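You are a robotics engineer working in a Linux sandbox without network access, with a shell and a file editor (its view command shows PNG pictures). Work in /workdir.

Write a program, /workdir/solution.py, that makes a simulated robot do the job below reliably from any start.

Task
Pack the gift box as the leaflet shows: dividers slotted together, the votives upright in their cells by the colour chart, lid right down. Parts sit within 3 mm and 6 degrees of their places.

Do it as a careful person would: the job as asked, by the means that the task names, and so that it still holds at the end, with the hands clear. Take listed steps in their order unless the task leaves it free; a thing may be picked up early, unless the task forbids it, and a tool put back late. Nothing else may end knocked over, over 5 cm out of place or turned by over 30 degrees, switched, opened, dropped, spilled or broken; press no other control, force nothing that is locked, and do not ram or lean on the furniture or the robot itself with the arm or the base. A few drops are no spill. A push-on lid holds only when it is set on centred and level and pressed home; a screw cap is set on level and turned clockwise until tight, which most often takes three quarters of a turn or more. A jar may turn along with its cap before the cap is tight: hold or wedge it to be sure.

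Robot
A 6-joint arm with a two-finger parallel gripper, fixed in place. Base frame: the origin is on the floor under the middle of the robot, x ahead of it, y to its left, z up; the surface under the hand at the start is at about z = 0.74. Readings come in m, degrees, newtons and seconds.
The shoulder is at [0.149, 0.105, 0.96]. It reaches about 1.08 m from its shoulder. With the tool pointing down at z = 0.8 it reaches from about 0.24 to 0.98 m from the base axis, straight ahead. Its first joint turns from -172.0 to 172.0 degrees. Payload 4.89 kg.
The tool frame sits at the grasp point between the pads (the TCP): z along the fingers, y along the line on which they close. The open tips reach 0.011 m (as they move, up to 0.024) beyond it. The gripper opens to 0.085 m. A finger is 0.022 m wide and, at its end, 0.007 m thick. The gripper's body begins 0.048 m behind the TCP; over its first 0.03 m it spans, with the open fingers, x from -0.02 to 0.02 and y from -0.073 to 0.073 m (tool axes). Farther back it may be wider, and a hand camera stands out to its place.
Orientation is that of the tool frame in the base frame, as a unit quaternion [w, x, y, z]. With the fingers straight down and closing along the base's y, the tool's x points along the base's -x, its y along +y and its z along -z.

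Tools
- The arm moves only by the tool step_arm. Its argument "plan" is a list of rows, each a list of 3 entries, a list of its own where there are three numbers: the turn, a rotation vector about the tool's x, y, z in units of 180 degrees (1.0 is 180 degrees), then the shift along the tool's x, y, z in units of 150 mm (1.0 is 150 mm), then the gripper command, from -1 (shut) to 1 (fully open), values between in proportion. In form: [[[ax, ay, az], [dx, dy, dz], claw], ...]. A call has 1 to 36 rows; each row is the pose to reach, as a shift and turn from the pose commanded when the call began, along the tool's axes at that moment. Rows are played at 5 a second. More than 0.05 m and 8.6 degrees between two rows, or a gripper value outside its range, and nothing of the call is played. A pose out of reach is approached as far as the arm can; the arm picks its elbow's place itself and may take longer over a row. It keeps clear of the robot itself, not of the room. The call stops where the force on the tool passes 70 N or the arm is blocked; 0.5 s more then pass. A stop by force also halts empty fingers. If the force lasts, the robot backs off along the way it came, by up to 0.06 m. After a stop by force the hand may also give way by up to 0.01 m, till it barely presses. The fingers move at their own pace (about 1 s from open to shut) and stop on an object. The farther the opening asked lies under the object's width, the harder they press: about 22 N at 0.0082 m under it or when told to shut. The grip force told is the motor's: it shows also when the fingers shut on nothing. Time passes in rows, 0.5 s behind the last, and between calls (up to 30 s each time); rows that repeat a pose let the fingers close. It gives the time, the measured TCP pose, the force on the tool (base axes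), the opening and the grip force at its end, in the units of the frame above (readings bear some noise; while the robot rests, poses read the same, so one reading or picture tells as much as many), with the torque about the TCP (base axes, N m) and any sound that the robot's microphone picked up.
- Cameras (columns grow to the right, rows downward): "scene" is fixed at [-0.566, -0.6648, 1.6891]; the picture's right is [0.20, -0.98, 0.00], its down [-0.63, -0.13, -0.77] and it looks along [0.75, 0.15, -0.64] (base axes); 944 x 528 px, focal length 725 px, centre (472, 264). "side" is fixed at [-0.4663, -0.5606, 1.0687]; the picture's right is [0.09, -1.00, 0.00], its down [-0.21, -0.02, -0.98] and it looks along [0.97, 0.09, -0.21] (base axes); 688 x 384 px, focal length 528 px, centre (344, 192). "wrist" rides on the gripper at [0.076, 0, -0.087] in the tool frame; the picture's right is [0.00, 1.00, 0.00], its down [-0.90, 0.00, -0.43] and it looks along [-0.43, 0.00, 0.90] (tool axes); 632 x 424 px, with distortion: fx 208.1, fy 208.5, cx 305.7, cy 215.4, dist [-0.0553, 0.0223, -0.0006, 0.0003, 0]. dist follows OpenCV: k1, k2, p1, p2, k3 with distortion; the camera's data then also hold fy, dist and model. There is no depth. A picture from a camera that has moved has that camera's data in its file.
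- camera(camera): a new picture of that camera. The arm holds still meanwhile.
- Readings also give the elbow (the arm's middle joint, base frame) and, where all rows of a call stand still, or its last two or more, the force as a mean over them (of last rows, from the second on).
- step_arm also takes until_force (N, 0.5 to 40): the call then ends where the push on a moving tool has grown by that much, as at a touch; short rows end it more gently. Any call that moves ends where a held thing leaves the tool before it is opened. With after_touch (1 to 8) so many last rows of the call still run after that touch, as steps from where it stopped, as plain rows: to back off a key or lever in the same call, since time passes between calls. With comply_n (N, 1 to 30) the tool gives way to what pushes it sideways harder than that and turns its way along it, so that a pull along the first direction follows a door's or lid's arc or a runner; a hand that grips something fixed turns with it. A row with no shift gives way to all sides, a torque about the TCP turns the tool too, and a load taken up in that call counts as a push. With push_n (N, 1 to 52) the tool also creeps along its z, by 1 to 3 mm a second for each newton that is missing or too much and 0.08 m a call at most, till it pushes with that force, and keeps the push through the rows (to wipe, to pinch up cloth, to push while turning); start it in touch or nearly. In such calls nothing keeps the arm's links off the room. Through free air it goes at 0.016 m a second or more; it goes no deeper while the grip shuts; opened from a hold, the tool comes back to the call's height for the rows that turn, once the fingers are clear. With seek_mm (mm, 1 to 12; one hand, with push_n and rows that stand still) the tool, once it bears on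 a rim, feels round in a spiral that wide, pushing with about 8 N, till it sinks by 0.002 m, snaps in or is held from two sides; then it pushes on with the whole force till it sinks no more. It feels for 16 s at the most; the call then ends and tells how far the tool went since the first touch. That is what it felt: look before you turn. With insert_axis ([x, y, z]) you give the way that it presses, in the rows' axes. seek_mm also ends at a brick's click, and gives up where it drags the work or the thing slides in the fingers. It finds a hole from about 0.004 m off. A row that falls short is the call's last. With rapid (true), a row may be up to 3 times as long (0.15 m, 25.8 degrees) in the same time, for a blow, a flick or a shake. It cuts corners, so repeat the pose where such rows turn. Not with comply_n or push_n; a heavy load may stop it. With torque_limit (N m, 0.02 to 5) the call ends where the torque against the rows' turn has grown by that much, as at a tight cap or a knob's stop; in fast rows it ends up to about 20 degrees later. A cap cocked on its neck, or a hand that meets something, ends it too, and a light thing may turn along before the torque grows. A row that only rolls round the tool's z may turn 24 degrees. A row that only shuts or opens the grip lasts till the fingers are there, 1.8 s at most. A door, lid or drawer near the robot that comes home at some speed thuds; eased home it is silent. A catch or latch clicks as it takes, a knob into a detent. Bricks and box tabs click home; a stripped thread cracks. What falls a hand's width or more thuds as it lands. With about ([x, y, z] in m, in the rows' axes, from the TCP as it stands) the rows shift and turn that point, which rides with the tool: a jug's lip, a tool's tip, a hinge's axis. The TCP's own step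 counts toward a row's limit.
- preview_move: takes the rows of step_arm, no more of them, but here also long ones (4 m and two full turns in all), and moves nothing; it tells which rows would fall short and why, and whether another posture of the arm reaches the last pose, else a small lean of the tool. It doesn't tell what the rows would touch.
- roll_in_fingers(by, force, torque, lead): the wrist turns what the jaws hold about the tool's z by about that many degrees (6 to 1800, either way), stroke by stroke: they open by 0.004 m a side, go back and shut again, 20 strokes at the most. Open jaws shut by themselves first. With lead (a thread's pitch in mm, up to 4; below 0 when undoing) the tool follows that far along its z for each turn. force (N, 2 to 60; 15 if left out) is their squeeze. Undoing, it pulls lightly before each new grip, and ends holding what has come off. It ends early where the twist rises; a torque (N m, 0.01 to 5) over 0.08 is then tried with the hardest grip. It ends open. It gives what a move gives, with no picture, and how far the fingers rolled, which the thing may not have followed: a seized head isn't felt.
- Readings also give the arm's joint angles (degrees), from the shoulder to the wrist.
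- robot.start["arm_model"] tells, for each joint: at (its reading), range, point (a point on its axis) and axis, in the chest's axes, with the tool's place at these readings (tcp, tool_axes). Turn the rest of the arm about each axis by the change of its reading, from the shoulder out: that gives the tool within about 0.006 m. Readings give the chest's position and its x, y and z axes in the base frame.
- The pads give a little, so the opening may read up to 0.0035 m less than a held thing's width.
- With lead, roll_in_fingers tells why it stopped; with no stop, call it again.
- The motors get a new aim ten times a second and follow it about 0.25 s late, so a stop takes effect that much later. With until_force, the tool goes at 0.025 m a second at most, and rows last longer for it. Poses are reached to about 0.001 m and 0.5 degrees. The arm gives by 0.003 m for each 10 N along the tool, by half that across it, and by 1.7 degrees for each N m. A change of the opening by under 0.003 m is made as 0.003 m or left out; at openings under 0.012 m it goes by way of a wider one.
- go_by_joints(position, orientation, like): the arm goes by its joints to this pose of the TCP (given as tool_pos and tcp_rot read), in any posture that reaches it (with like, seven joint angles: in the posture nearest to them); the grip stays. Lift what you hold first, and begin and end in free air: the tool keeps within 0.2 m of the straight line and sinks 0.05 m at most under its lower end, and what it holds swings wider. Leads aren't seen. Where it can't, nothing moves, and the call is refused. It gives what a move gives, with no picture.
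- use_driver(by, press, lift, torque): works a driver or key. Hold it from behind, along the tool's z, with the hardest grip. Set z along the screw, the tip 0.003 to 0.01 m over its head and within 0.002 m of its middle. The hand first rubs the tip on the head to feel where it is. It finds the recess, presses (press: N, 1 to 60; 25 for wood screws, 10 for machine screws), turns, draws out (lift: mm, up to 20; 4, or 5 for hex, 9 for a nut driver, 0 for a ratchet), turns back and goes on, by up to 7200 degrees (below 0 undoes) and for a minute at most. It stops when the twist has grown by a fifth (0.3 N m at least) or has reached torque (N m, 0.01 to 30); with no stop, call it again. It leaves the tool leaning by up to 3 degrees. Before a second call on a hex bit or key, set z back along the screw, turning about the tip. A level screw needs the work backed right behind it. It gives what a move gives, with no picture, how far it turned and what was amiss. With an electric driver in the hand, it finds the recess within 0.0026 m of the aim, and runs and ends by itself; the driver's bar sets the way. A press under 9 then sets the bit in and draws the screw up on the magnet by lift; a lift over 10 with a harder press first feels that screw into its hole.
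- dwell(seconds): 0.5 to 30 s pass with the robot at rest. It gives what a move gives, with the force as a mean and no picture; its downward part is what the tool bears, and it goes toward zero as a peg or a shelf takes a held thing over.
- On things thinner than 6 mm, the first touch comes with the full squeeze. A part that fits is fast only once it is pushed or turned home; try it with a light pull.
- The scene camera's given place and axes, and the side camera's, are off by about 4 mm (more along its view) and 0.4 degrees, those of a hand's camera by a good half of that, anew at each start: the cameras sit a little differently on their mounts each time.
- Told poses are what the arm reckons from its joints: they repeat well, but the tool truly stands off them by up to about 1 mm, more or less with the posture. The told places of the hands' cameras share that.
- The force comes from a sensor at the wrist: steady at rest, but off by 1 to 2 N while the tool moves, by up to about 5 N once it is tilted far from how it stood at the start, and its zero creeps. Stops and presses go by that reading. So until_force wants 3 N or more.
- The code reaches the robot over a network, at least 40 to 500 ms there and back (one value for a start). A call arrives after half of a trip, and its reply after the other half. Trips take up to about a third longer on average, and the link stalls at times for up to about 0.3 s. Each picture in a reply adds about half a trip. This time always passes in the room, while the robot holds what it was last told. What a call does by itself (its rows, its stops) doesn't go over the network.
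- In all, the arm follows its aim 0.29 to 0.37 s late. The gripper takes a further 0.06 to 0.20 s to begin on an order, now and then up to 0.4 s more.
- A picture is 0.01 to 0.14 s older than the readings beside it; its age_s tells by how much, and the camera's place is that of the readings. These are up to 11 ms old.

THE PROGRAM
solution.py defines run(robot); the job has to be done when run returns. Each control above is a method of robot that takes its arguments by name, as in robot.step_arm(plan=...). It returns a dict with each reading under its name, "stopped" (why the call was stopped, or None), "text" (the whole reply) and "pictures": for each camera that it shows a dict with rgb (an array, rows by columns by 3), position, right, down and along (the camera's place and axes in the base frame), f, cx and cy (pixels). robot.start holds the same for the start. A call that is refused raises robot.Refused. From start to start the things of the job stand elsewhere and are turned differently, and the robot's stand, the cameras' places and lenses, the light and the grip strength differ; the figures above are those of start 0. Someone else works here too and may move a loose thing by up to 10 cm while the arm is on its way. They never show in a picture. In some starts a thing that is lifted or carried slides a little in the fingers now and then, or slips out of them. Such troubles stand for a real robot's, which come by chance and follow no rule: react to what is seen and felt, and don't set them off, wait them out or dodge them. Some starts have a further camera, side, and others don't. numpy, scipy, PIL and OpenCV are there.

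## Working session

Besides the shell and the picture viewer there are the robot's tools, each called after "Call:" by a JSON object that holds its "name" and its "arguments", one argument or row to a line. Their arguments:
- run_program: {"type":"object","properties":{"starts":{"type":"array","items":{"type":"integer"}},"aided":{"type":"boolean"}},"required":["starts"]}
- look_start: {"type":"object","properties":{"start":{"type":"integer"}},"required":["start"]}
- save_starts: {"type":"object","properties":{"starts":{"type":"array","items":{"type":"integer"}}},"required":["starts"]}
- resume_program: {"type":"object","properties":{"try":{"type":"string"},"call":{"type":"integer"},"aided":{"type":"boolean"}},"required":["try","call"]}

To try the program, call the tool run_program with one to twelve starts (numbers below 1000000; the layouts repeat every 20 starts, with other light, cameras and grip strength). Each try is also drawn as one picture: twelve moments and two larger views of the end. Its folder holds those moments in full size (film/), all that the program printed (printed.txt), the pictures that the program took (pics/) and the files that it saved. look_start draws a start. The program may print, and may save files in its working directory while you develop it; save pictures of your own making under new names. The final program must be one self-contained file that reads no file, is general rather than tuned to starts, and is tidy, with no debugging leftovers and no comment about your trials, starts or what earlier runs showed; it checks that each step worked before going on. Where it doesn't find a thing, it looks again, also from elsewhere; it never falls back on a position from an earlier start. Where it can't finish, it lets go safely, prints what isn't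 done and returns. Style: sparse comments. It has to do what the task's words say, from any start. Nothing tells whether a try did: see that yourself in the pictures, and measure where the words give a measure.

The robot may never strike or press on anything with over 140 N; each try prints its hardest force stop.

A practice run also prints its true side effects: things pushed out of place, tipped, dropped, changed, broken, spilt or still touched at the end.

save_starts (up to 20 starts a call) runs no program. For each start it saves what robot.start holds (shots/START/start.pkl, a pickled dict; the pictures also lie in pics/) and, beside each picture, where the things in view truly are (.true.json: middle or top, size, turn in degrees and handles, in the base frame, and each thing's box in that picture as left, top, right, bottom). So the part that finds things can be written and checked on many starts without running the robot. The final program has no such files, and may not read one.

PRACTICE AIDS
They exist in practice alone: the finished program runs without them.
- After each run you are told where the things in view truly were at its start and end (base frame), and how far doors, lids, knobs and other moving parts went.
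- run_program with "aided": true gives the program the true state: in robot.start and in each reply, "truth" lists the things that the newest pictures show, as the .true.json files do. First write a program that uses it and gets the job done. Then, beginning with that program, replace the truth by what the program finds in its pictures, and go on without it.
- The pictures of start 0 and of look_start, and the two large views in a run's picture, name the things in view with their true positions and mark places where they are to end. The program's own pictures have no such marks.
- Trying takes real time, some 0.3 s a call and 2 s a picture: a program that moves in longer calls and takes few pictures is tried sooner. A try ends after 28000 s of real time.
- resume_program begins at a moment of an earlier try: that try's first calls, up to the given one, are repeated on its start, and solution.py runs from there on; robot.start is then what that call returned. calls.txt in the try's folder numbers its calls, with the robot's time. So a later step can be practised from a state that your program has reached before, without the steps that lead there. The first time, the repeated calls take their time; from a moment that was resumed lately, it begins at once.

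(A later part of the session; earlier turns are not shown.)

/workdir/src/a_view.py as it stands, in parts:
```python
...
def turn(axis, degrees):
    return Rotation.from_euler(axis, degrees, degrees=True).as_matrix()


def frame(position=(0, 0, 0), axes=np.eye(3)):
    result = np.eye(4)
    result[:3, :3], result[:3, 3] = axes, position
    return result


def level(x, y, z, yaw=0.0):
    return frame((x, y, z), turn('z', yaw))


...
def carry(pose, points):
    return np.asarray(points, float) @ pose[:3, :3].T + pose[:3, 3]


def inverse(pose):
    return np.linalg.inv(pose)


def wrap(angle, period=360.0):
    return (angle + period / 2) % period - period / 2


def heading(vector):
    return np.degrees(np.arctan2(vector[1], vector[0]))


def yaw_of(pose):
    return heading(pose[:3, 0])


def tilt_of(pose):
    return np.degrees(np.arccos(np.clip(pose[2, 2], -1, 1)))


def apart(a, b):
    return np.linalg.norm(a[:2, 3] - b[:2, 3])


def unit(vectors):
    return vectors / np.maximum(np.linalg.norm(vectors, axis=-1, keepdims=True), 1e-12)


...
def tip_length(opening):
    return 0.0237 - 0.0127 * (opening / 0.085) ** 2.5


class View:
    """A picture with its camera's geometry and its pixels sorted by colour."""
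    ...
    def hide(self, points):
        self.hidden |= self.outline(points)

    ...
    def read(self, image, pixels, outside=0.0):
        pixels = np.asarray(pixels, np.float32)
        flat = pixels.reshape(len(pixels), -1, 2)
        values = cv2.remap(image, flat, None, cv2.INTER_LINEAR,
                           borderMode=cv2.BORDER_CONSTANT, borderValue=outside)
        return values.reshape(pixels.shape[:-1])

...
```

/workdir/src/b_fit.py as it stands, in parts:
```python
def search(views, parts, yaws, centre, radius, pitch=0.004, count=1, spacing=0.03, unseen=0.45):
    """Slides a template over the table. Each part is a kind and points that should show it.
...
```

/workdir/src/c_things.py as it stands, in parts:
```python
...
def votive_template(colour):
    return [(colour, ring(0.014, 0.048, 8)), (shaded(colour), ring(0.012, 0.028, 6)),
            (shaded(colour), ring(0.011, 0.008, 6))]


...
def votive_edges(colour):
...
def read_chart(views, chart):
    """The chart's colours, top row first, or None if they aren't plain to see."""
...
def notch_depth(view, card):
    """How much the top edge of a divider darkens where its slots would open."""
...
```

View /workdir/pics/m12.png

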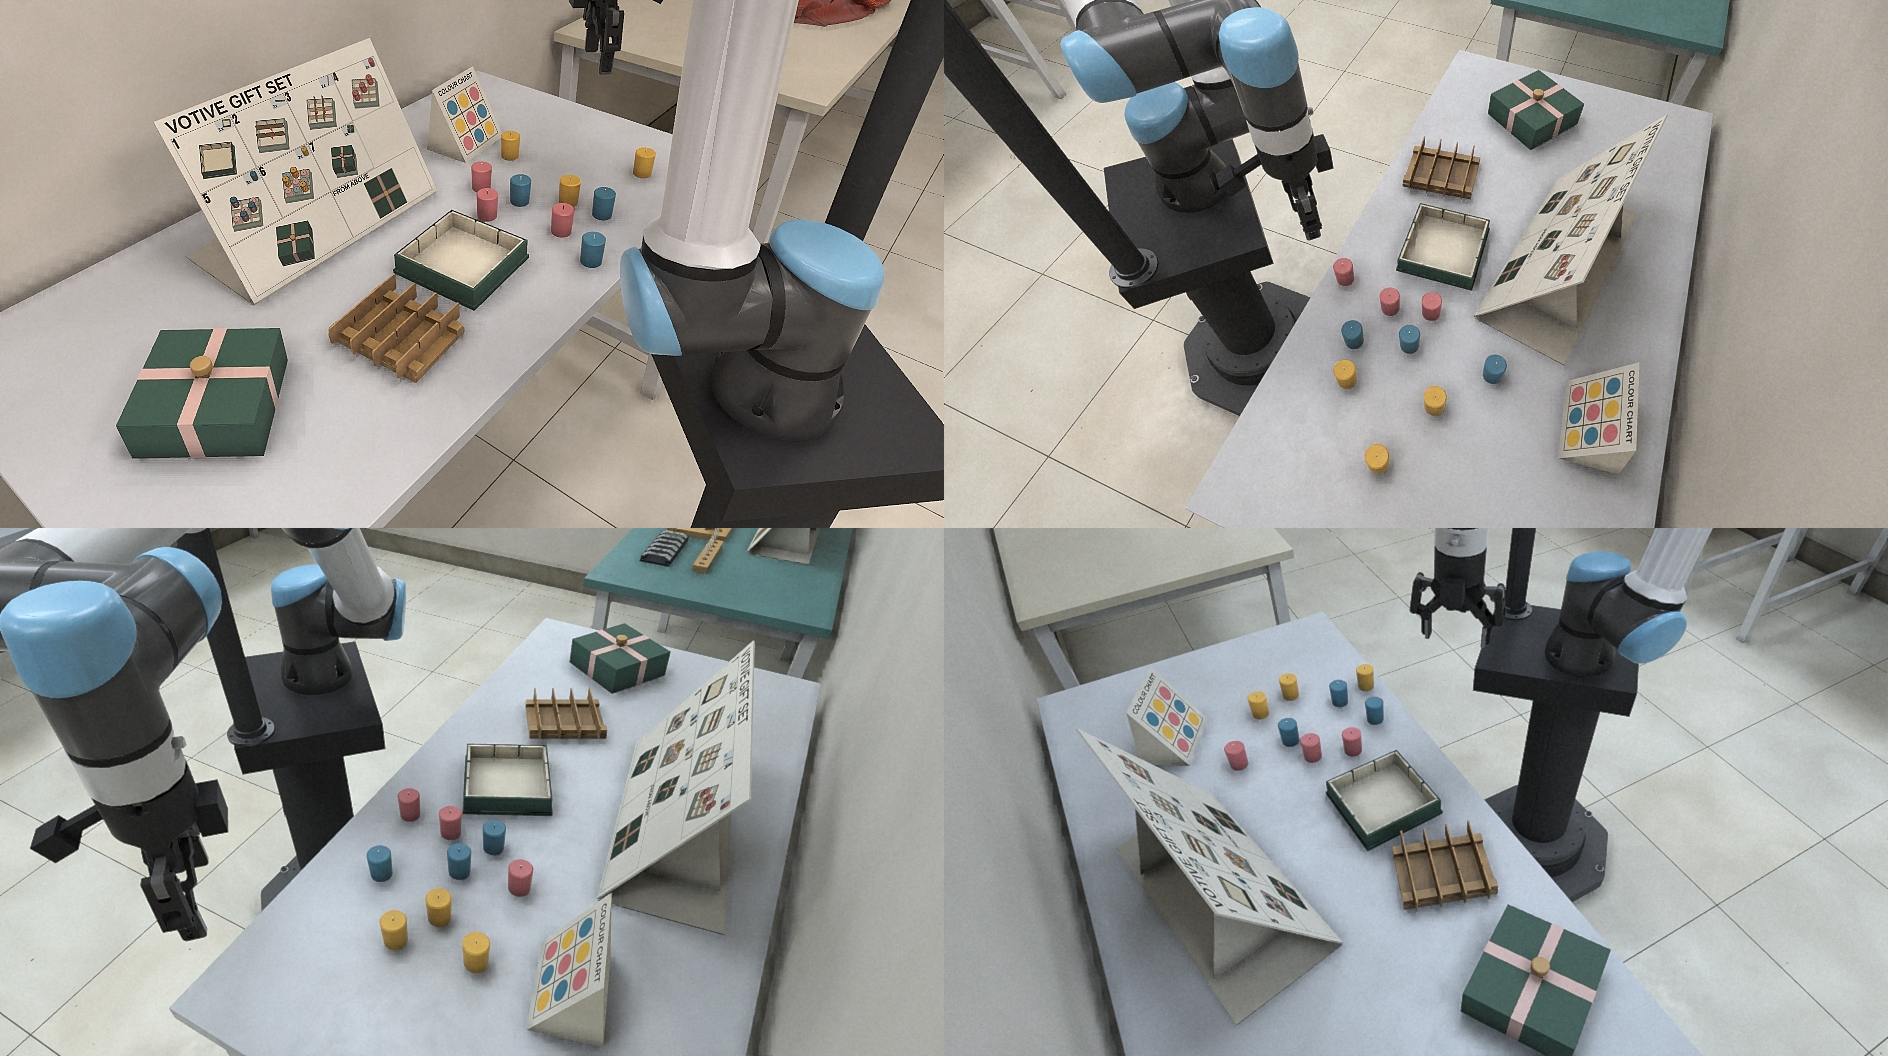

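```bash
cd /workdir && cat > src/d_hand.py <<'EOF'


class Stuck(Exception):
    """The job can't go on."""


def pointing_down(position, yaw, lean=0.0):
    """A pose of the hand; at a yaw equal to its bearing the camera is on the robot's side."""
    return frame(position, turn('z', yaw) @ DOWN @ turn('y', -lean))


def facing(pose):
    return heading(pose[:3, 1]) - 90


def twist(pose):
    """How far the wrist is turned from the middle of its range."""
    return wrap(facing(pose) - heading(pose[:3, 3]) + 12)


def raised(pose, height):
    return frame((0, 0, height)) @ pose


def at_height(pose, z):
    return raised(pose, z - pose[2, 3])


def between(a, b, share):
    spin = Rotation.from_matrix(a[:3, :3].T @ b[:3, :3]).as_rotvec()
    return frame(a[:3, 3] + share * (b[:3, 3] - a[:3, 3]), a[:3, :3] @ Rotation.from_rotvec(share * spin).as_matrix())


def angle_between(a, b):
    return np.degrees(Rotation.from_matrix(a[:3, :3].T @ b[:3, :3]).magnitude())


def waypoints(stops, stride):
    """Poses along straight legs, at most a stride apart, closer at the start and the end."""
    legs = [max(np.linalg.norm(b[:3, 3] - a[:3, 3]) / stride, angle_between(a, b) / 8, 1e-6)
            for a, b in zip(stops, stops[1:])]
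    ends = np.cumsum(legs)
    count = int(ends[-1] + 2.2) if ends[-1] > 0.4 else 1
    steps = np.minimum(1, 0.4 * np.minimum(np.arange(count) + 1, count - np.arange(count)))
    marks = np.cumsum(steps) / steps.sum() * ends[-1]
    chosen = np.minimum(np.searchsorted(ends, marks), len(legs) - 1)
    return [between(stops[k], stops[k + 1], 1 - (ends[k] - mark) / legs[k]) for k, mark in zip(chosen, marks)]


def clearance(pose, opening, points, load=None):
    """The least distance from these points to the hand and to what it holds."""
    local = carry(inverse(pose), points)
    half, tip = opening / 2, tip_length(opening)
    blocks = [((-0.011, half, tip - 0.02), (0.011, half + 0.011, tip)),
              ((-0.011, half, tip - 0.045), (0.011, half + 0.017, tip - 0.02)),
              ((-0.02, 0, -0.09), (0.02, max(half + 0.034, 0.056), tip - 0.045)),
              ((-0.06, 0, -0.35), (0.05, 0.05, -0.085)),
              ((0.04, 0, -0.14), (0.112, 0.028, -0.075))]
    gaps = [(np.c_[local[:, 0], np.abs(local[:, 1]), local[:, 2]], low, high) for low, high in blocks]
    if load is not None:
        held, body = load
        gaps.append((carry(inverse(held), local), body.min(0), body.max(0)))
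    return min(np.linalg.norm(np.maximum(np.maximum(low - at, at - high), 0), axis=1).min() for at, low, high in gaps)


class Hand:
    """The arm with its gripper and its camera."""

    def __init__(self, robot):
        self.robot, self.reading = robot, robot.start
        self.aim, self.unsure = self.pose, True
        self.opening, self.mount, self.white = 0.085, np.eye(4), None

    @property
    def pose(self):
        w, x, y, z = self.reading['tcp_rot']
        return frame(self.reading['tool_pos'], Rotation.from_quat([x, y, z, w]).as_matrix())

    @property
    def width(self):
        return self.reading['gripper_width']

    def rows(self, poses):
        steps = [inverse(self.aim) @ pose for pose in poses]
        return [[(Rotation.from_matrix(step[:3, :3]).as_rotvec() / np.pi).tolist(), (step[:3, 3] / 0.15).tolist(),
                 float(np.clip(self.opening / 0.0425 - 1, -1, 1))] for step in steps]

    def play(self, poses, **options):
        """One call of the arm. Rows count from the commanded pose, which is tracked here."""
        start = self.aim
        self.reading = self.robot.step_arm(plan=self.rows(poses), **options)
        stopped = self.reading['stopped']
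        trust = 1.0 if stopped or self.unsure else min(1.0, 0.35 + 3 * np.linalg.norm(poses[-1][:3, 3] - start[:3, 3]))
        log('   play', len(poses), options, self.reading['t'], ps(self.pose), 'miss', np.round((self.pose - poses[-1])[:3, 3] * 1e3, 1), round(angle_between(self.pose, poses[-1]), 2), self.reading['contact_force'], self.width, (stopped or '')[:70], level=2)  #D
        self.aim, self.unsure = between(poses[-1], self.pose, trust), bool(stopped)
        return not stopped

    def move(self, *stops, stride=0.04, **options):
        """Goes through the stops. False if the arm was stopped on the way."""
        poses = waypoints((self.aim,) + stops, stride) + [stops[-1]]
        calls = -(-len(poses) // 22)
        size = -(-len(poses) // calls)
        return all(self.play(poses[k:k + size], **options) for k in range(0, len(poses), size))

    def feel(self, goal, force=4.0):
        """Goes slowly to the goal. False if it touched something first."""
        return self.move(goal, stride=0.01, until_force=force)

    def set_fingers(self, opening):
        self.opening = opening
        self.play([self.aim] * 2)

    def reaches(self, pose):
        reply = self.robot.preview_move(plan=self.rows([pose]))
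        log('   preview', {k: v for k, v in reply.items()}, level=2)  #D
        return 'short' not in reply['text']

    def look(self):
        reply = self.robot.camera(camera='wrist')
        view = View(reply['pictures']['wrist'], self.mount, self.width, self.white)
        self.white = view.white
        keep(reply, view, self)  #D
        return view
EOF
cat > src/e_job.py <<'EOF'


FLIP = frame((0, 0, CARD_HEIGHT), turn('x', 180))


class Thing:
    def __init__(self, kind, pose, colour=None):
        self.kind, self.pose, self.colour = kind, pose, colour


class Job:
    def __init__(self, robot):
        self.robot, self.hand = robot, Hand(robot)
        self.things, self.packed, self.load = [], [], None
        self.box = self.rack = self.lid = self.pattern = None

    def obstacles(self, *ignored):
        points = [carry(thing.pose, SOLIDS[thing.kind]) for thing in self.things if thing not in ignored]
        points += [carry(self.box.pose @ thing.pose, SOLIDS[thing.kind]) for thing in self.packed if thing not in ignored]
        return np.vstack(points + [[(0, 0, -1)]])

    def travel(self, goal, opening=None):
        """Goes up, across and down to the goal, along the first route that is clear of everything."""
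        hand, points = self.hand, self.obstacles()
        hand.opening = hand.opening if opening is None else opening
        span = hand.width if self.load else max(hand.width, hand.opening)

        def lowest(pose):
            tips = pose[2, 3] - tip_length(span)
            return min(tips, carry(pose @ self.load[0], self.load[1])[:, 2].min()) if self.load else tips

        def route(lift, inward):
            ends = [raised(pose, max(0, TABLE + 0.072 + lift - lowest(pose))) for pose in (hand.aim, goal)]
            middle = between(*ends, 0.5)
            spin = wrap(heading(middle[:3, 3]) - 12 + (twist(hand.aim) + twist(goal)) / 2 - facing(middle))
            middle[:3, :3] = turn('z', 180 * round(spin / 180)) @ middle[:3, :3]
            middle[:2, 3] -= inward * unit(middle[:2, 3])
            return [ends[0], middle, ends[1]]

        def room(stops):
            return min(clearance(pose, span, points, self.load) for pose in waypoints(stops, 0.03))

        if apart(hand.aim, goal) < 0.012 and angle_between(hand.aim, goal) < 10:
            stops = []
        else:
            options = [route(lift, inward) for lift in (0, 0.03, 0.06) for inward in (0, 0.04, 0.08)]
            stops = next((stops for stops in options if room(stops) > 0.011), None) or max(options, key=room)
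            log('   route', round(room(stops), 3), [k for k, s in enumerate(options) if s is stops], level=2)  #D
        if not hand.move(*stops, goal):
            raise Stuck('the arm was stopped on its way')

    def look(self):
        view = self.hand.look()
        self.views.append(view)
        return view

    def overview(self, place, side=0.0):
        spot = turn('z', side) @ np.array([place[0], place[1], 1.09])
        spot[:2] *= min(1, 0.7 / np.linalg.norm(spot[:2]))
        if self.hand.aim[2, 3] < 1.07 and not self.things:
            self.hand.move(at_height(self.hand.aim, 1.09))
        self.travel(pointing_down(spot, heading(spot)))
        return self.look()

    def find_box(self):
        hints = []
        for name, picture in self.robot.start['pictures'].items():
            view = View(picture, opening=self.hand.width if name == 'wrist' else None)
            hints += search([view], BOX_TEMPLATE, range(0, 90, 10), (0, 0), 1.0, pitch=0.008, count=2, spacing=0.1)
            break
        spots = [pose[:2, 3] for _, pose in sorted(hints, key=lambda hint: -hint[0])]
        spots += [turn('z', bearing)[:2, 0] * 0.55 for bearing in (-40, 0, 40, -80, 80)]
        for spot in spots:
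            if 0.3 < np.linalg.norm(spot) < 0.95:
                view = self.overview(spot)
                score, pose = search([view], BOX_TEMPLATE, range(0, 90, 6), spot, 0.4, pitch=0.005)[0]
                log('box', round(score, 2), ps(pose))  #D
                if score > 0.35:
                    return pose
        raise Stuck('the box was not found')

    def survey(self):
        self.views = []
        box = self.find_box()
        place = box[:2, 3]
        views = self.views[-1:] + [self.overview(place, side) for side in (22, -28)]
        found = {}
        for kind, template, yaws in (('leaflet', LEAFLET_TEMPLATE, range(0, 360, 3)), ('chart', CHART_TEMPLATE, range(0, 360, 8)),
                                     ('lid', LID_TEMPLATE, range(0, 90, 6)), ('rack', RACK_TEMPLATE, range(0, 180, 6))):
            best = search(views, template, yaws, place, 0.6, pitch=0.005, count=2, spacing=0.1)
            log(kind, [round(s, 2) for s, _ in best], ps(best[0][1]))  #D
            found[kind] = Thing(kind, best[0][1])
        self.box, self.rack, self.lid = Thing('box', box), found['rack'], found['lid']
        self.things = [self.box] + list(found.values())
        self.pattern = read_chart(views[-1:], found['chart'].pose)
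        log('pattern', self.pattern)  #D
        if not self.pattern:
            raise Stuck('the chart could not be read')
        self.calibrate()
        for view in views:
            view.pose = view.told @ self.hand.mount
        quarter = round(wrap(yaw_of(found['leaflet'].pose) - yaw_of(self.box.pose)) / 90)
        self.box.pose = self.box.pose @ level(0, 0, 0, 90 * quarter)
        for colour in COLOURS:
            best = search(views, votive_template(colour), [0], place, 0.6, pitch=0.003, count=4)
            log(colour, [(round(s, 2), np.round(p[:2, 3], 3)) for s, p in best])  #D
            self.things += [Thing('votive', pose, colour) for _, pose in best[:3]]

    def calibrate(self):
        views, box = [], self.box.pose
        bearing = heading(box[:3, 3])
        for yaw, lean, z in ((-12, 0, 0.9), (-72, 0, 0.84), (-12, 15, 0.85), (48, 0, 0.84)):
            self.travel(pointing_down((*box[:2, 3], z), bearing + yaw, lean))
            views.append(self.look())
            if len(views) == 1:
                box = search(views, BOX_TEMPLATE, range(0, 90, 3), box[:2, 3], 0.12, pitch=0.003)[0][1]
        self.hand.mount, self.box.pose, agreement = calibrate(views, box)
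        log('calibrated', np.round(self.hand.mount[:3, 3] * 1e3, 2), np.round(Rotation.from_matrix(self.hand.mount[:3, :3]).as_rotvec(degrees=True), 2), ps(self.box.pose), np.round(agreement, 2), err(self.box.pose, 'gift box'))  #D

    def refit_box(self, view):
        saved = view.hidden.copy()
        if self.load:
            view.hide(carry(view.tool @ self.load[0], self.load[1] * 1.08))
        for thing in self.packed:
            if thing.kind == 'votive':
                view.hide(carry(self.box.pose @ thing.pose, VOTIVE * 1.05))
        pose, share = fit([view], box_edges, self.box.pose, (0.004, 0.004, 0.0005, 0, 0, 0.03), (3, 2))
        log('  box', round(share, 2), 'shift', np.round((pose - self.box.pose)[:3, 3] * 1e3, 1), round(wrap(yaw_of(pose) - yaw_of(self.box.pose)), 2), err(pose, 'gift box'))  #D
        view.hidden = saved
        if share > 0.4:
            self.box.pose = pose

    def grip(self, thing, body, width):
        hand = self.hand
        hand.set_fingers(0.0)
        log('  grip', hand.width, hand.reading['gripper_force'])  #D
        if abs(hand.width - width) > 0.005:
            raise Stuck('missed the grip')
        held = inverse(hand.aim) @ thing.pose
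        self.things.remove(thing)
        self.load = (held, body)

    def let_go(self, opening):
        self.hand.set_fingers(opening)
        self.load = None

    def pack_card(self, card, place):
        hand = self.hand
        options = [pointing_down(card.pose[:3, 3] + (0, 0, 0.034), yaw_of(card.pose) + k) for k in (0, 180)]
        grasp = min(options, key=lambda pose: abs(twist(pose)))
        self.travel(raised(grasp, 0.06), 0.028)
        view = self.look()
        card.pose, share = fit([view], card_end_edges, card.pose, (0.005, 0.003, 0.0005, 0, 0, 0.03), (4, 2))
        log('card', round(share, 2), ps(card.pose), err(card.pose, 'card divider'))  #D
        grasp = pointing_down(card.pose[:3, 3] + (0, 0, 0.034), facing(grasp) + wrap(yaw_of(card.pose) - facing(grasp), 180))
        hand.move(raised(grasp, 0.03))
        if not hand.feel(grasp):
            raise Stuck('touched something')
        self.look()
        self.grip(card, CARD, 0.002)
        self.look()
        hand.move(raised(hand.aim, 0.025), stride=0.015)

        def target(k):
            return self.box.pose @ place @ level(0, 0, 0, k) @ inverse(self.load[0])
        k = min((0, 180), key=lambda k: abs(twist(target(k))))
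        self.travel(raised(target(k), 0.042))
        view = self.look()
        self.refit_box(view)
        seen, share = fit([view], card_edges, view.tool @ self.load[0], (0.005, 0, 0, 0, 0, 0), (6, 3, 2))
        log('  held', round(share, 2), np.round((inverse(view.tool @ self.load[0]) @ seen)[:3, 3] * 1e3, 1), err(seen, 'card divider', True))  #D
        goal = target(k)
        hand.feel(raised(goal, -0.004), 9)
        log('  seated', np.round((hand.pose - goal)[:3, 3] * 1e3, 1), hand.reading['contact_force'])  #D
        self.let_go(0.016)
        hand.move(raised(goal, 0.05))
        card.pose = place
        self.packed.append(card)
        self.refit_box(self.look())
        log('  placed', err(self.box.pose @ place, 'card divider', True))  #D

    def dividers(self):
        rack = self.rack
        yaw = min((yaw_of(rack.pose) + k for k in (90, 270)), key=lambda yaw: abs(wrap(yaw - heading(rack.pose[:3, 3]))))
        self.travel(pointing_down((*rack.pose[:2, 3], 0.88), yaw), 0.085)
        view = self.look()
        rack.pose = search([view], RACK_TEMPLATE, range(0, 180, 3), rack.pose[:2, 3], 0.12, pitch=0.003)[0][1]
        rack.pose, share = fit([view], rack_edges, rack.pose, ON_TABLE)
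        log('rack', round(share, 2), ps(rack.pose), err(rack.pose, 'divider rack'))  #D
        cards = []
        for y in RACK_SLOTS:
            pose, share = fit([view], card_end_edges, rack.pose @ level(0, y, CARD_FOOT), (0.01, 0.003, 0.0005, 0, 0, 0.02))
            dips = notch_depth(view, pose)
            log('  slot', y, round(share, 2), np.round(dips, 2), err(pose, 'card divider'))  #D
            cards.append((np.mean(dips) if dips else 0.09, Thing('card', pose)))
        cards = [card for _, card in sorted(cards, key=lambda item: -item[0])]
        self.things += cards
        places = [level(0, GROOVE, FLOOR), level(0, -GROOVE, FLOOR), level(GROOVE, 0, FLOOR, 90), level(-GROOVE, 0, FLOOR, 90)]
        for card, place in zip(cards, places):
            self.pack_card(card, place)

    def pack_votive(self, votive, place):
        hand, reach = self.hand, VOTIVE_HEIGHT - 0.017 + tip_length(0.038)

        def best(options, opening, *ignored):
            points = self.obstacles(*ignored)
            return max(options, key=lambda pose: min(clearance(pose, opening, points), 0.012) - 2e-5 * abs(twist(pose)))
        bearing = heading(votive.pose[:3, 3])
        grasp = best([pointing_down(votive.pose[:3, 3] + (0, 0, reach), bearing + k) for k in range(-105, 90, 15)], 0.056, votive)
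        self.travel(raised(grasp, 0.05), 0.056)
        view = self.look()
        score, pose = search([view], votive_template(votive.colour), [0], votive.pose[:2, 3], 0.02, pitch=0.002)[0]
        votive.pose, share = fit([view], votive_edges(votive.colour), pose, (0.02, 0.02, 0, 0, 0, 0))
        log('votive', votive.colour, round(score, 2), round(share, 2), ps(votive.pose), err(votive.pose, 'votive'), round(clearance(grasp, 0.056, self.obstacles(votive)), 3))  #D
        grasp = pointing_down(votive.pose[:3, 3] + (0, 0, reach), facing(grasp))
        votive.pose = level(*votive.pose[:3, 3], facing(grasp))
        hand.move(raised(grasp, 0.028))
        if not hand.feel(grasp):
            raise Stuck('touched something')
        self.look()
        self.grip(votive, VOTIVE, 0.037)
        self.look()

        def target(k):
            return self.box.pose @ place @ level(0, 0, 0, k) @ inverse(self.load[0])
        k = min((45, 135, 225, 315), key=lambda k: abs(twist(target(k))))
        self.travel(raised(target(k), 0.062))
        view = self.look()
        self.refit_box(view)
        seen, share = fit([view], votive_edges(votive.colour), view.tool @ self.load[0], (0.005, 0, 0.005, 0, 0.1, 0), (6, 3, 2))
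        log('  held', round(share, 2), np.round((inverse(view.tool @ self.load[0]) @ seen)[:3, 3] * 1e3, 1), round(tilt_of(seen), 1), hand.width, err(seen, 'votive', True))  #D
        goal = target(k)
        hand.move(raised(goal, 0.04))
        hand.feel(raised(goal, -0.004), 4)
        log('  seated', np.round((hand.pose - goal)[:3, 3] * 1e3, 1), hand.reading['contact_force'])  #D
        self.let_go(0.048)
        hand.move(raised(goal, 0.05))
        votive.pose = place
        self.packed.append(votive)
        self.refit_box(self.look())
        log('  placed', err(self.box.pose @ place, 'votive', True))  #D

    def votives(self):
        cells = [level(x, y, FLOOR) for y in (CELL, 0, -CELL) for x in (-CELL, 0, CELL)]
        for colour in COLOURS:
            for cell in [cell for cell, wanted in zip(cells, self.pattern) if wanted == colour]:
                options = [thing for thing in self.things if thing.colour == colour]
                self.pack_votive(min(options, key=lambda thing: apart(thing.pose, self.box.pose)), cell)

    def close(self):
        hand, lid = self.hand, self.lid
        bearing = heading(lid.pose[:3, 3])
        knob = np.array([0, 0, LID_HEIGHT + 0.003 + tip_length(0.025)])
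        for lean in (0, 8, 16, 24, 30):
            grasp = pointing_down(lid.pose[:3, 3] + knob, bearing, lean)
            if hand.reaches(frame(unit(grasp[:3, 3] * (1, 1, 0)) * 0.01) @ raised(grasp, 0.08)):
                break
        self.travel(raised(grasp, 0.06), 0.05)
        view = self.look()
        score, pose = search([view], LID_TEMPLATE, range(0, 90, 3), lid.pose[:2, 3], 0.12, pitch=0.003)[0]
        lid.pose, share = fit([view], lid_edges, pose, ON_TABLE)
        log('lid', lean, round(score, 2), round(share, 2), ps(lid.pose), err(lid.pose, 'gift lid'))  #D
        grasp = pointing_down(lid.pose[:3, 3] + knob, bearing, lean)
        hand.move(raised(grasp, 0.03))
        if not hand.feel(grasp):
            raise Stuck('touched something')
        self.look()
        self.grip(lid, LID, 0.023)
        self.look()

        def target(k):
            return self.box.pose @ level(0, 0, 0.006, k) @ inverse(self.load[0])
        k = min((0, 90, 180, 270), key=lambda k: abs(twist(target(k))))
        self.travel(raised(target(k), 0.068))
        view = self.look()
        seen, share = fit([view], lid_edges, view.tool @ self.load[0], (0.005, 0.005, 0.005, 0.1, 0.1, 0.1), (6, 3, 2))
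        log('  held', round(share, 2), np.round((inverse(view.tool @ self.load[0]) @ seen)[:3, 3] * 1e3, 1), round(tilt_of(seen), 1), hand.width, err(seen, 'gift lid', True))  #D
        self.load = (inverse(view.tool) @ seen, LID)
        goal = target(k)
        hand.move(raised(goal, 0.055))
        for force in (4, 8, 10):
            hand.feel(raised(goal, -0.012), force)
            log('  seated', np.round((hand.pose - goal)[:3, 3] * 1e3, 1), hand.reading['contact_force'], hand.reading['text'])  #D
        self.let_go(0.05)
        hand.move(raised(goal, 0.07))
        view = self.look()
        seen, share = fit([view], lid_edges, self.box.pose @ level(0, 0, 0.006), (0.005, 0.005, 0.005, 0.1, 0.1, 0.1), (6, 3, 2))
        log('  placed', round(share, 2), np.round((inverse(self.box.pose) @ seen)[:3, 3] * 1e3, 1), round(tilt_of(seen), 1), err(seen, 'gift lid', True))  #D


def run(robot):
    job = Job(robot)
    try:
        job.survey()
        job.dividers()
        job.votives()
        job.close()
    except Stuck as reason:
        print('Not done:', reason)
    finally:  #D
        dump()  #D
EOF
cat > src/z_debug.py <<'EOF'


import pickle
np.set_printoptions(suppress=True, linewidth=220)
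DEBUG = {'truth': [], 'shots': [], 'lines': [], 'n': 0}


def ps(T):
    return f'({T[0,3]:.4f},{T[1,3]:.4f},{T[2,3]:.4f}) yaw {yaw_of(T):.2f} tilt {tilt_of(T):.1f}'


def log(*items, level=1):
    line = ' '.join(str(item) for item in items)
    DEBUG['lines'].append(line)
    if level == 1:
        print(line)


def keep(reply, view, hand):
    truth = reply.get('truth') or []
    if isinstance(truth, dict):
        truth = truth.get('things') or truth.get('wrist') or truth
        if isinstance(truth, dict):
            truth = truth.get('things', [])
    DEBUG['truth'] = truth
    picture = dict(reply['pictures']['wrist'])
    picture['rgb'] = cv2.imencode('.png', picture['rgb'])[1]
    DEBUG['shots'].append(dict(picture=picture, truth=truth, width=hand.width, mount=hand.mount, white=hand.white, t=hand.reading['t'], line=len(DEBUG['lines'])))
    log('   shot', len(DEBUG['shots']) - 1, level=2)


def err(pose, name, full=False):
    half = {'gift box': .02, 'card divider': .015, 'votive': .028, 'gift lid': .042, 'divider rack': .011}[name]
    things = [t for t in DEBUG['truth'] if t['name'] == name]
    tag = f"#{len(DEBUG['shots']) - 1}"
    if not things:
        return tag
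    centre = carry(pose, [0, 0, half])
    t = min(things, key=lambda t: np.linalg.norm(t['centre'] - centre))
    period = 180 if 'divider' in name else 90
    return f"{tag} [truth-est {np.round((t['centre'] - centre) * 1e3, 1)} yaw {0 if name == 'votive' else wrap(t['yaw'] - yaw_of(pose), period):.1f} tilt {t['tilt']}]"


def dump():
    pickle.dump(DEBUG['shots'], open('shots.pkl', 'wb'))
    open('log.txt', 'w').write('\n'.join(DEBUG['lines']) + '\n')
EOF
cat > build.py <<'EOF'
import sys,glob,re
final=len(sys.argv)>1 and sys.argv[1]=='final'
text=''.join(open(f).read() for f in sorted(glob.glob('/workdir/src/*.py')) if not (final and 'z_debug' in f))
if final: text=''.join(l for l in text.splitlines(True) if not l.rstrip().endswith('#D'))
compile(text,'solution.py','exec')
open('/workdir/solution.py','w').write(text); print(len(text.splitlines()),'lines')
EOF
python3 build.py
```

```text
948 lines
```

Call:
{"name": "run_program", "arguments": {
  "starts": [0],
  "aided": true
}}

```text
start 0: the program ran to its end; ended at 316 s after 216 calls; force stops 0; side effects: none; picture: runs/007_start0/film.png
truly, at the start (base frame, m): gift box middle [0.46, -0.407, 0.76], turned -144.0 degrees; card divider middle [0.534, -0.214, 0.767], turned -118.0 degrees; card divider middle [0.569, -0.233, 0.767], turned -118.0 degrees; card divider middle [0.604, -0.252, 0.767], turned -118.0 degrees; card divider middle [0.64, -0.271, 0.767], turned -118.0 degrees; votive middle [0.305, -0.37, 0.768], turned -127.0 degrees; votive middle [0.328, -0.479, 0.768], turned 71.0 degrees; votive middle [0.443, -0.618, 0.768], turned 114.0 degrees; votive middle [0.244, -0.547, 0.768], turned 35.0 degrees; votive middle [0.316, -0.596, 0.768], turned 55.0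 degrees; votive middle [0.271, -0.66, 0.768], turned -171.0 degrees; votive middle [0.165, -0.565, 0.768], turned 159.0 degrees; votive middle [0.207, -0.697, 0.768], turned 175.0 degrees; votive middle [0.327, -0.752, 0.768], turned 95.0 degrees; gift lid middle [0.841, -0.164, 0.782], turned 123.0 degrees; divider rack middle [0.587, -0.243, 0.751], turned -118.0 degrees
truly, at the end (base frame, m): gift box middle [0.461, -0.408, 0.76], turned -144.0 degrees; card divider middle [0.447, -0.388, 0.763], turned 36.0 degrees; card divider middle [0.475, -0.427, 0.763], turned -144.0 degrees; card divider middle [0.442, -0.422, 0.763], turned -54.0 degrees; card divider middle [0.48, -0.393, 0.763], turned -54.0 degrees; votive middle [0.46, -0.407, 0.776], turned -71.0 degrees; votive middle [0.451, -0.474, 0.776], turned 42.0 degrees; votive middle [0.472, -0.342, 0.776], turned 174.0 degrees; votive middle [0.423, -0.435, 0.776], turned 17.0 degrees; votive middle [0.527, -0.418, 0.776], turned 123.0 degrees; votive middle [0.433, -0.37, 0.776], turned -98.0 degrees; votive middle [0.489, -0.446, 0.776], turned 148.0 degrees; votive middle [0.395, -0.396, 0.776], turned 165.0 degrees; votive middle [0.499, -0.38, 0.776], turned 167.0 degrees; gift lid middle [0.462, -0.408, 0.79], turned 36.0 degrees; divider rack middle [0.587, -0.243, 0.751], turned -118.0 degrees
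truth-est [ 0.6  0.1 -0.3] yaw 0.3 tilt 0]
  held 1.0 [-1.8 -0.   2.6] 3.3 0.0385 #71 [truth-est [ 0.4 -2.4 -3. ] yaw 0.0 tilt 0]
  seated [0.  0.4 0.4] [-0.9, -0.6, 1.4]
  box 1.0 shift [-0.1  0.  -0.1] 0.0 #72 [truth-est [ 0.7  0.  -0.3] yaw 0.3 tilt 0]
  placed #72 [truth-est [1.3 1.2 0.1] yaw 0.0 tilt 0]
lid 0 0.81 0.93 (0.8407,-0.1648,0.7407) yaw 32.45 tilt 0.0 #73 [truth-est [ 0.3  0.8 -0.7] yaw 0.5 tilt 0]
  grip 0.0255 21.6
  held 0.93 [-0.6  0.   0.2] 0.0 0.0255 #76 [truth-est [ 0.3  0.6 -1. ] yaw 0.2 tilt 0]
  seated [ 0.5 -0.1  2.9] [-1.3, 0.7, 2.2] t: 309.6
tool_pos: [0.4609, -0.4083, 0.8377]
tcp_rot: [0.004, 0.751, 0.66, 0.002]
contact_force: [-1.3, 0.7, 2.2]
torque: [-0.1, -0.15, 0.03]
gripper_width: 0.0255
gripper_force: 21.9
joint angles: [-59.2, 23.7, 0.0, 109.9, 133.9, 89.7, 38.2]
elbow: [0.1531, -0.1431, 1.3491]
joints allow a turn about the tool's z of: [130.0, -210.0]
chest position: [0.0001, -0.0002, 0.96]
chest axes: [[1.0, 0.0, 0.0], [0.0, 1.0, 0.0], [0.0, 0.0, 1.0]]
stopped in row 7: the force on the tool changed by as much as was asked; the commanded pose now lies on the row's line, as far along as the tool got
  seated [ 0.5 -0.2  2.8] [-1.1, 0.5, 1.4] t: 310.8
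tool_pos: [0.4609, -0.4084, 0.8376]
tcp_rot: [0.003, 0.752, 0.659, 0.003]
contact_force: [-1.1, 0.5, 1.4]
torque: [-0.15, -0.19, 0.03]
gripper_width: 0.0255
gripper_force: 21.5
joint angles: [-59.2, 23.7, 0.0, 109.9, 133.9, 89.6, 38.2]
elbow: [0.1531, -0.1431, 1.3491]
joints allow a turn about the tool's z of: [130.0, -210.0]
chest position: [0.0001, -0.0002, 0.96]
chest axes: [[1.0, 0.0, 0.0], [0.0, 1.0, 0.0], [0.0, 0.0, 1.0]]
stopped in row 2: the force on the tool changed by as much as was asked; the commanded pose now lies on the row's line, as far along as the tool got
  seated [ 0.5 -0.2  2.7] [-0.8, 0.8, 1.8] t: 312.1
tool_pos: [0.4609, -0.4084, 0.8375]
tcp_rot: [0.002, 0.751, 0.661, 0.0]
contact_force: [-0.8, 0.8, 1.8]
torque: [-0.19, 0.03, 0.08]
gripper_width: 0.0255
gripper_force: 21.8
joint angles: [-59.1, 23.8, 0.0, 109.8, 133.7, 89.9, 38.2]
elbow: [0.1539, -0.143, 1.3489]
joints allow a turn about the tool's z of: [130.0, -210.0]
chest position: [0.0001, -0.0002, 0.96]
chest axes: [[1.0, 0.0, 0.0], [0.0, 1.0, 0.0], [0.0, 0.0, 1.0]]
stopped in row 2: the force on the tool changed by as much as was asked; the commanded pose now lies on the row's line, as far along as the tool got
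  placed 0.96 [-0.8  0.6  8.9] 0.3 #77 [truth-est [ 0.7  0.3 -1.2] yaw 0.4 tilt 0]
```

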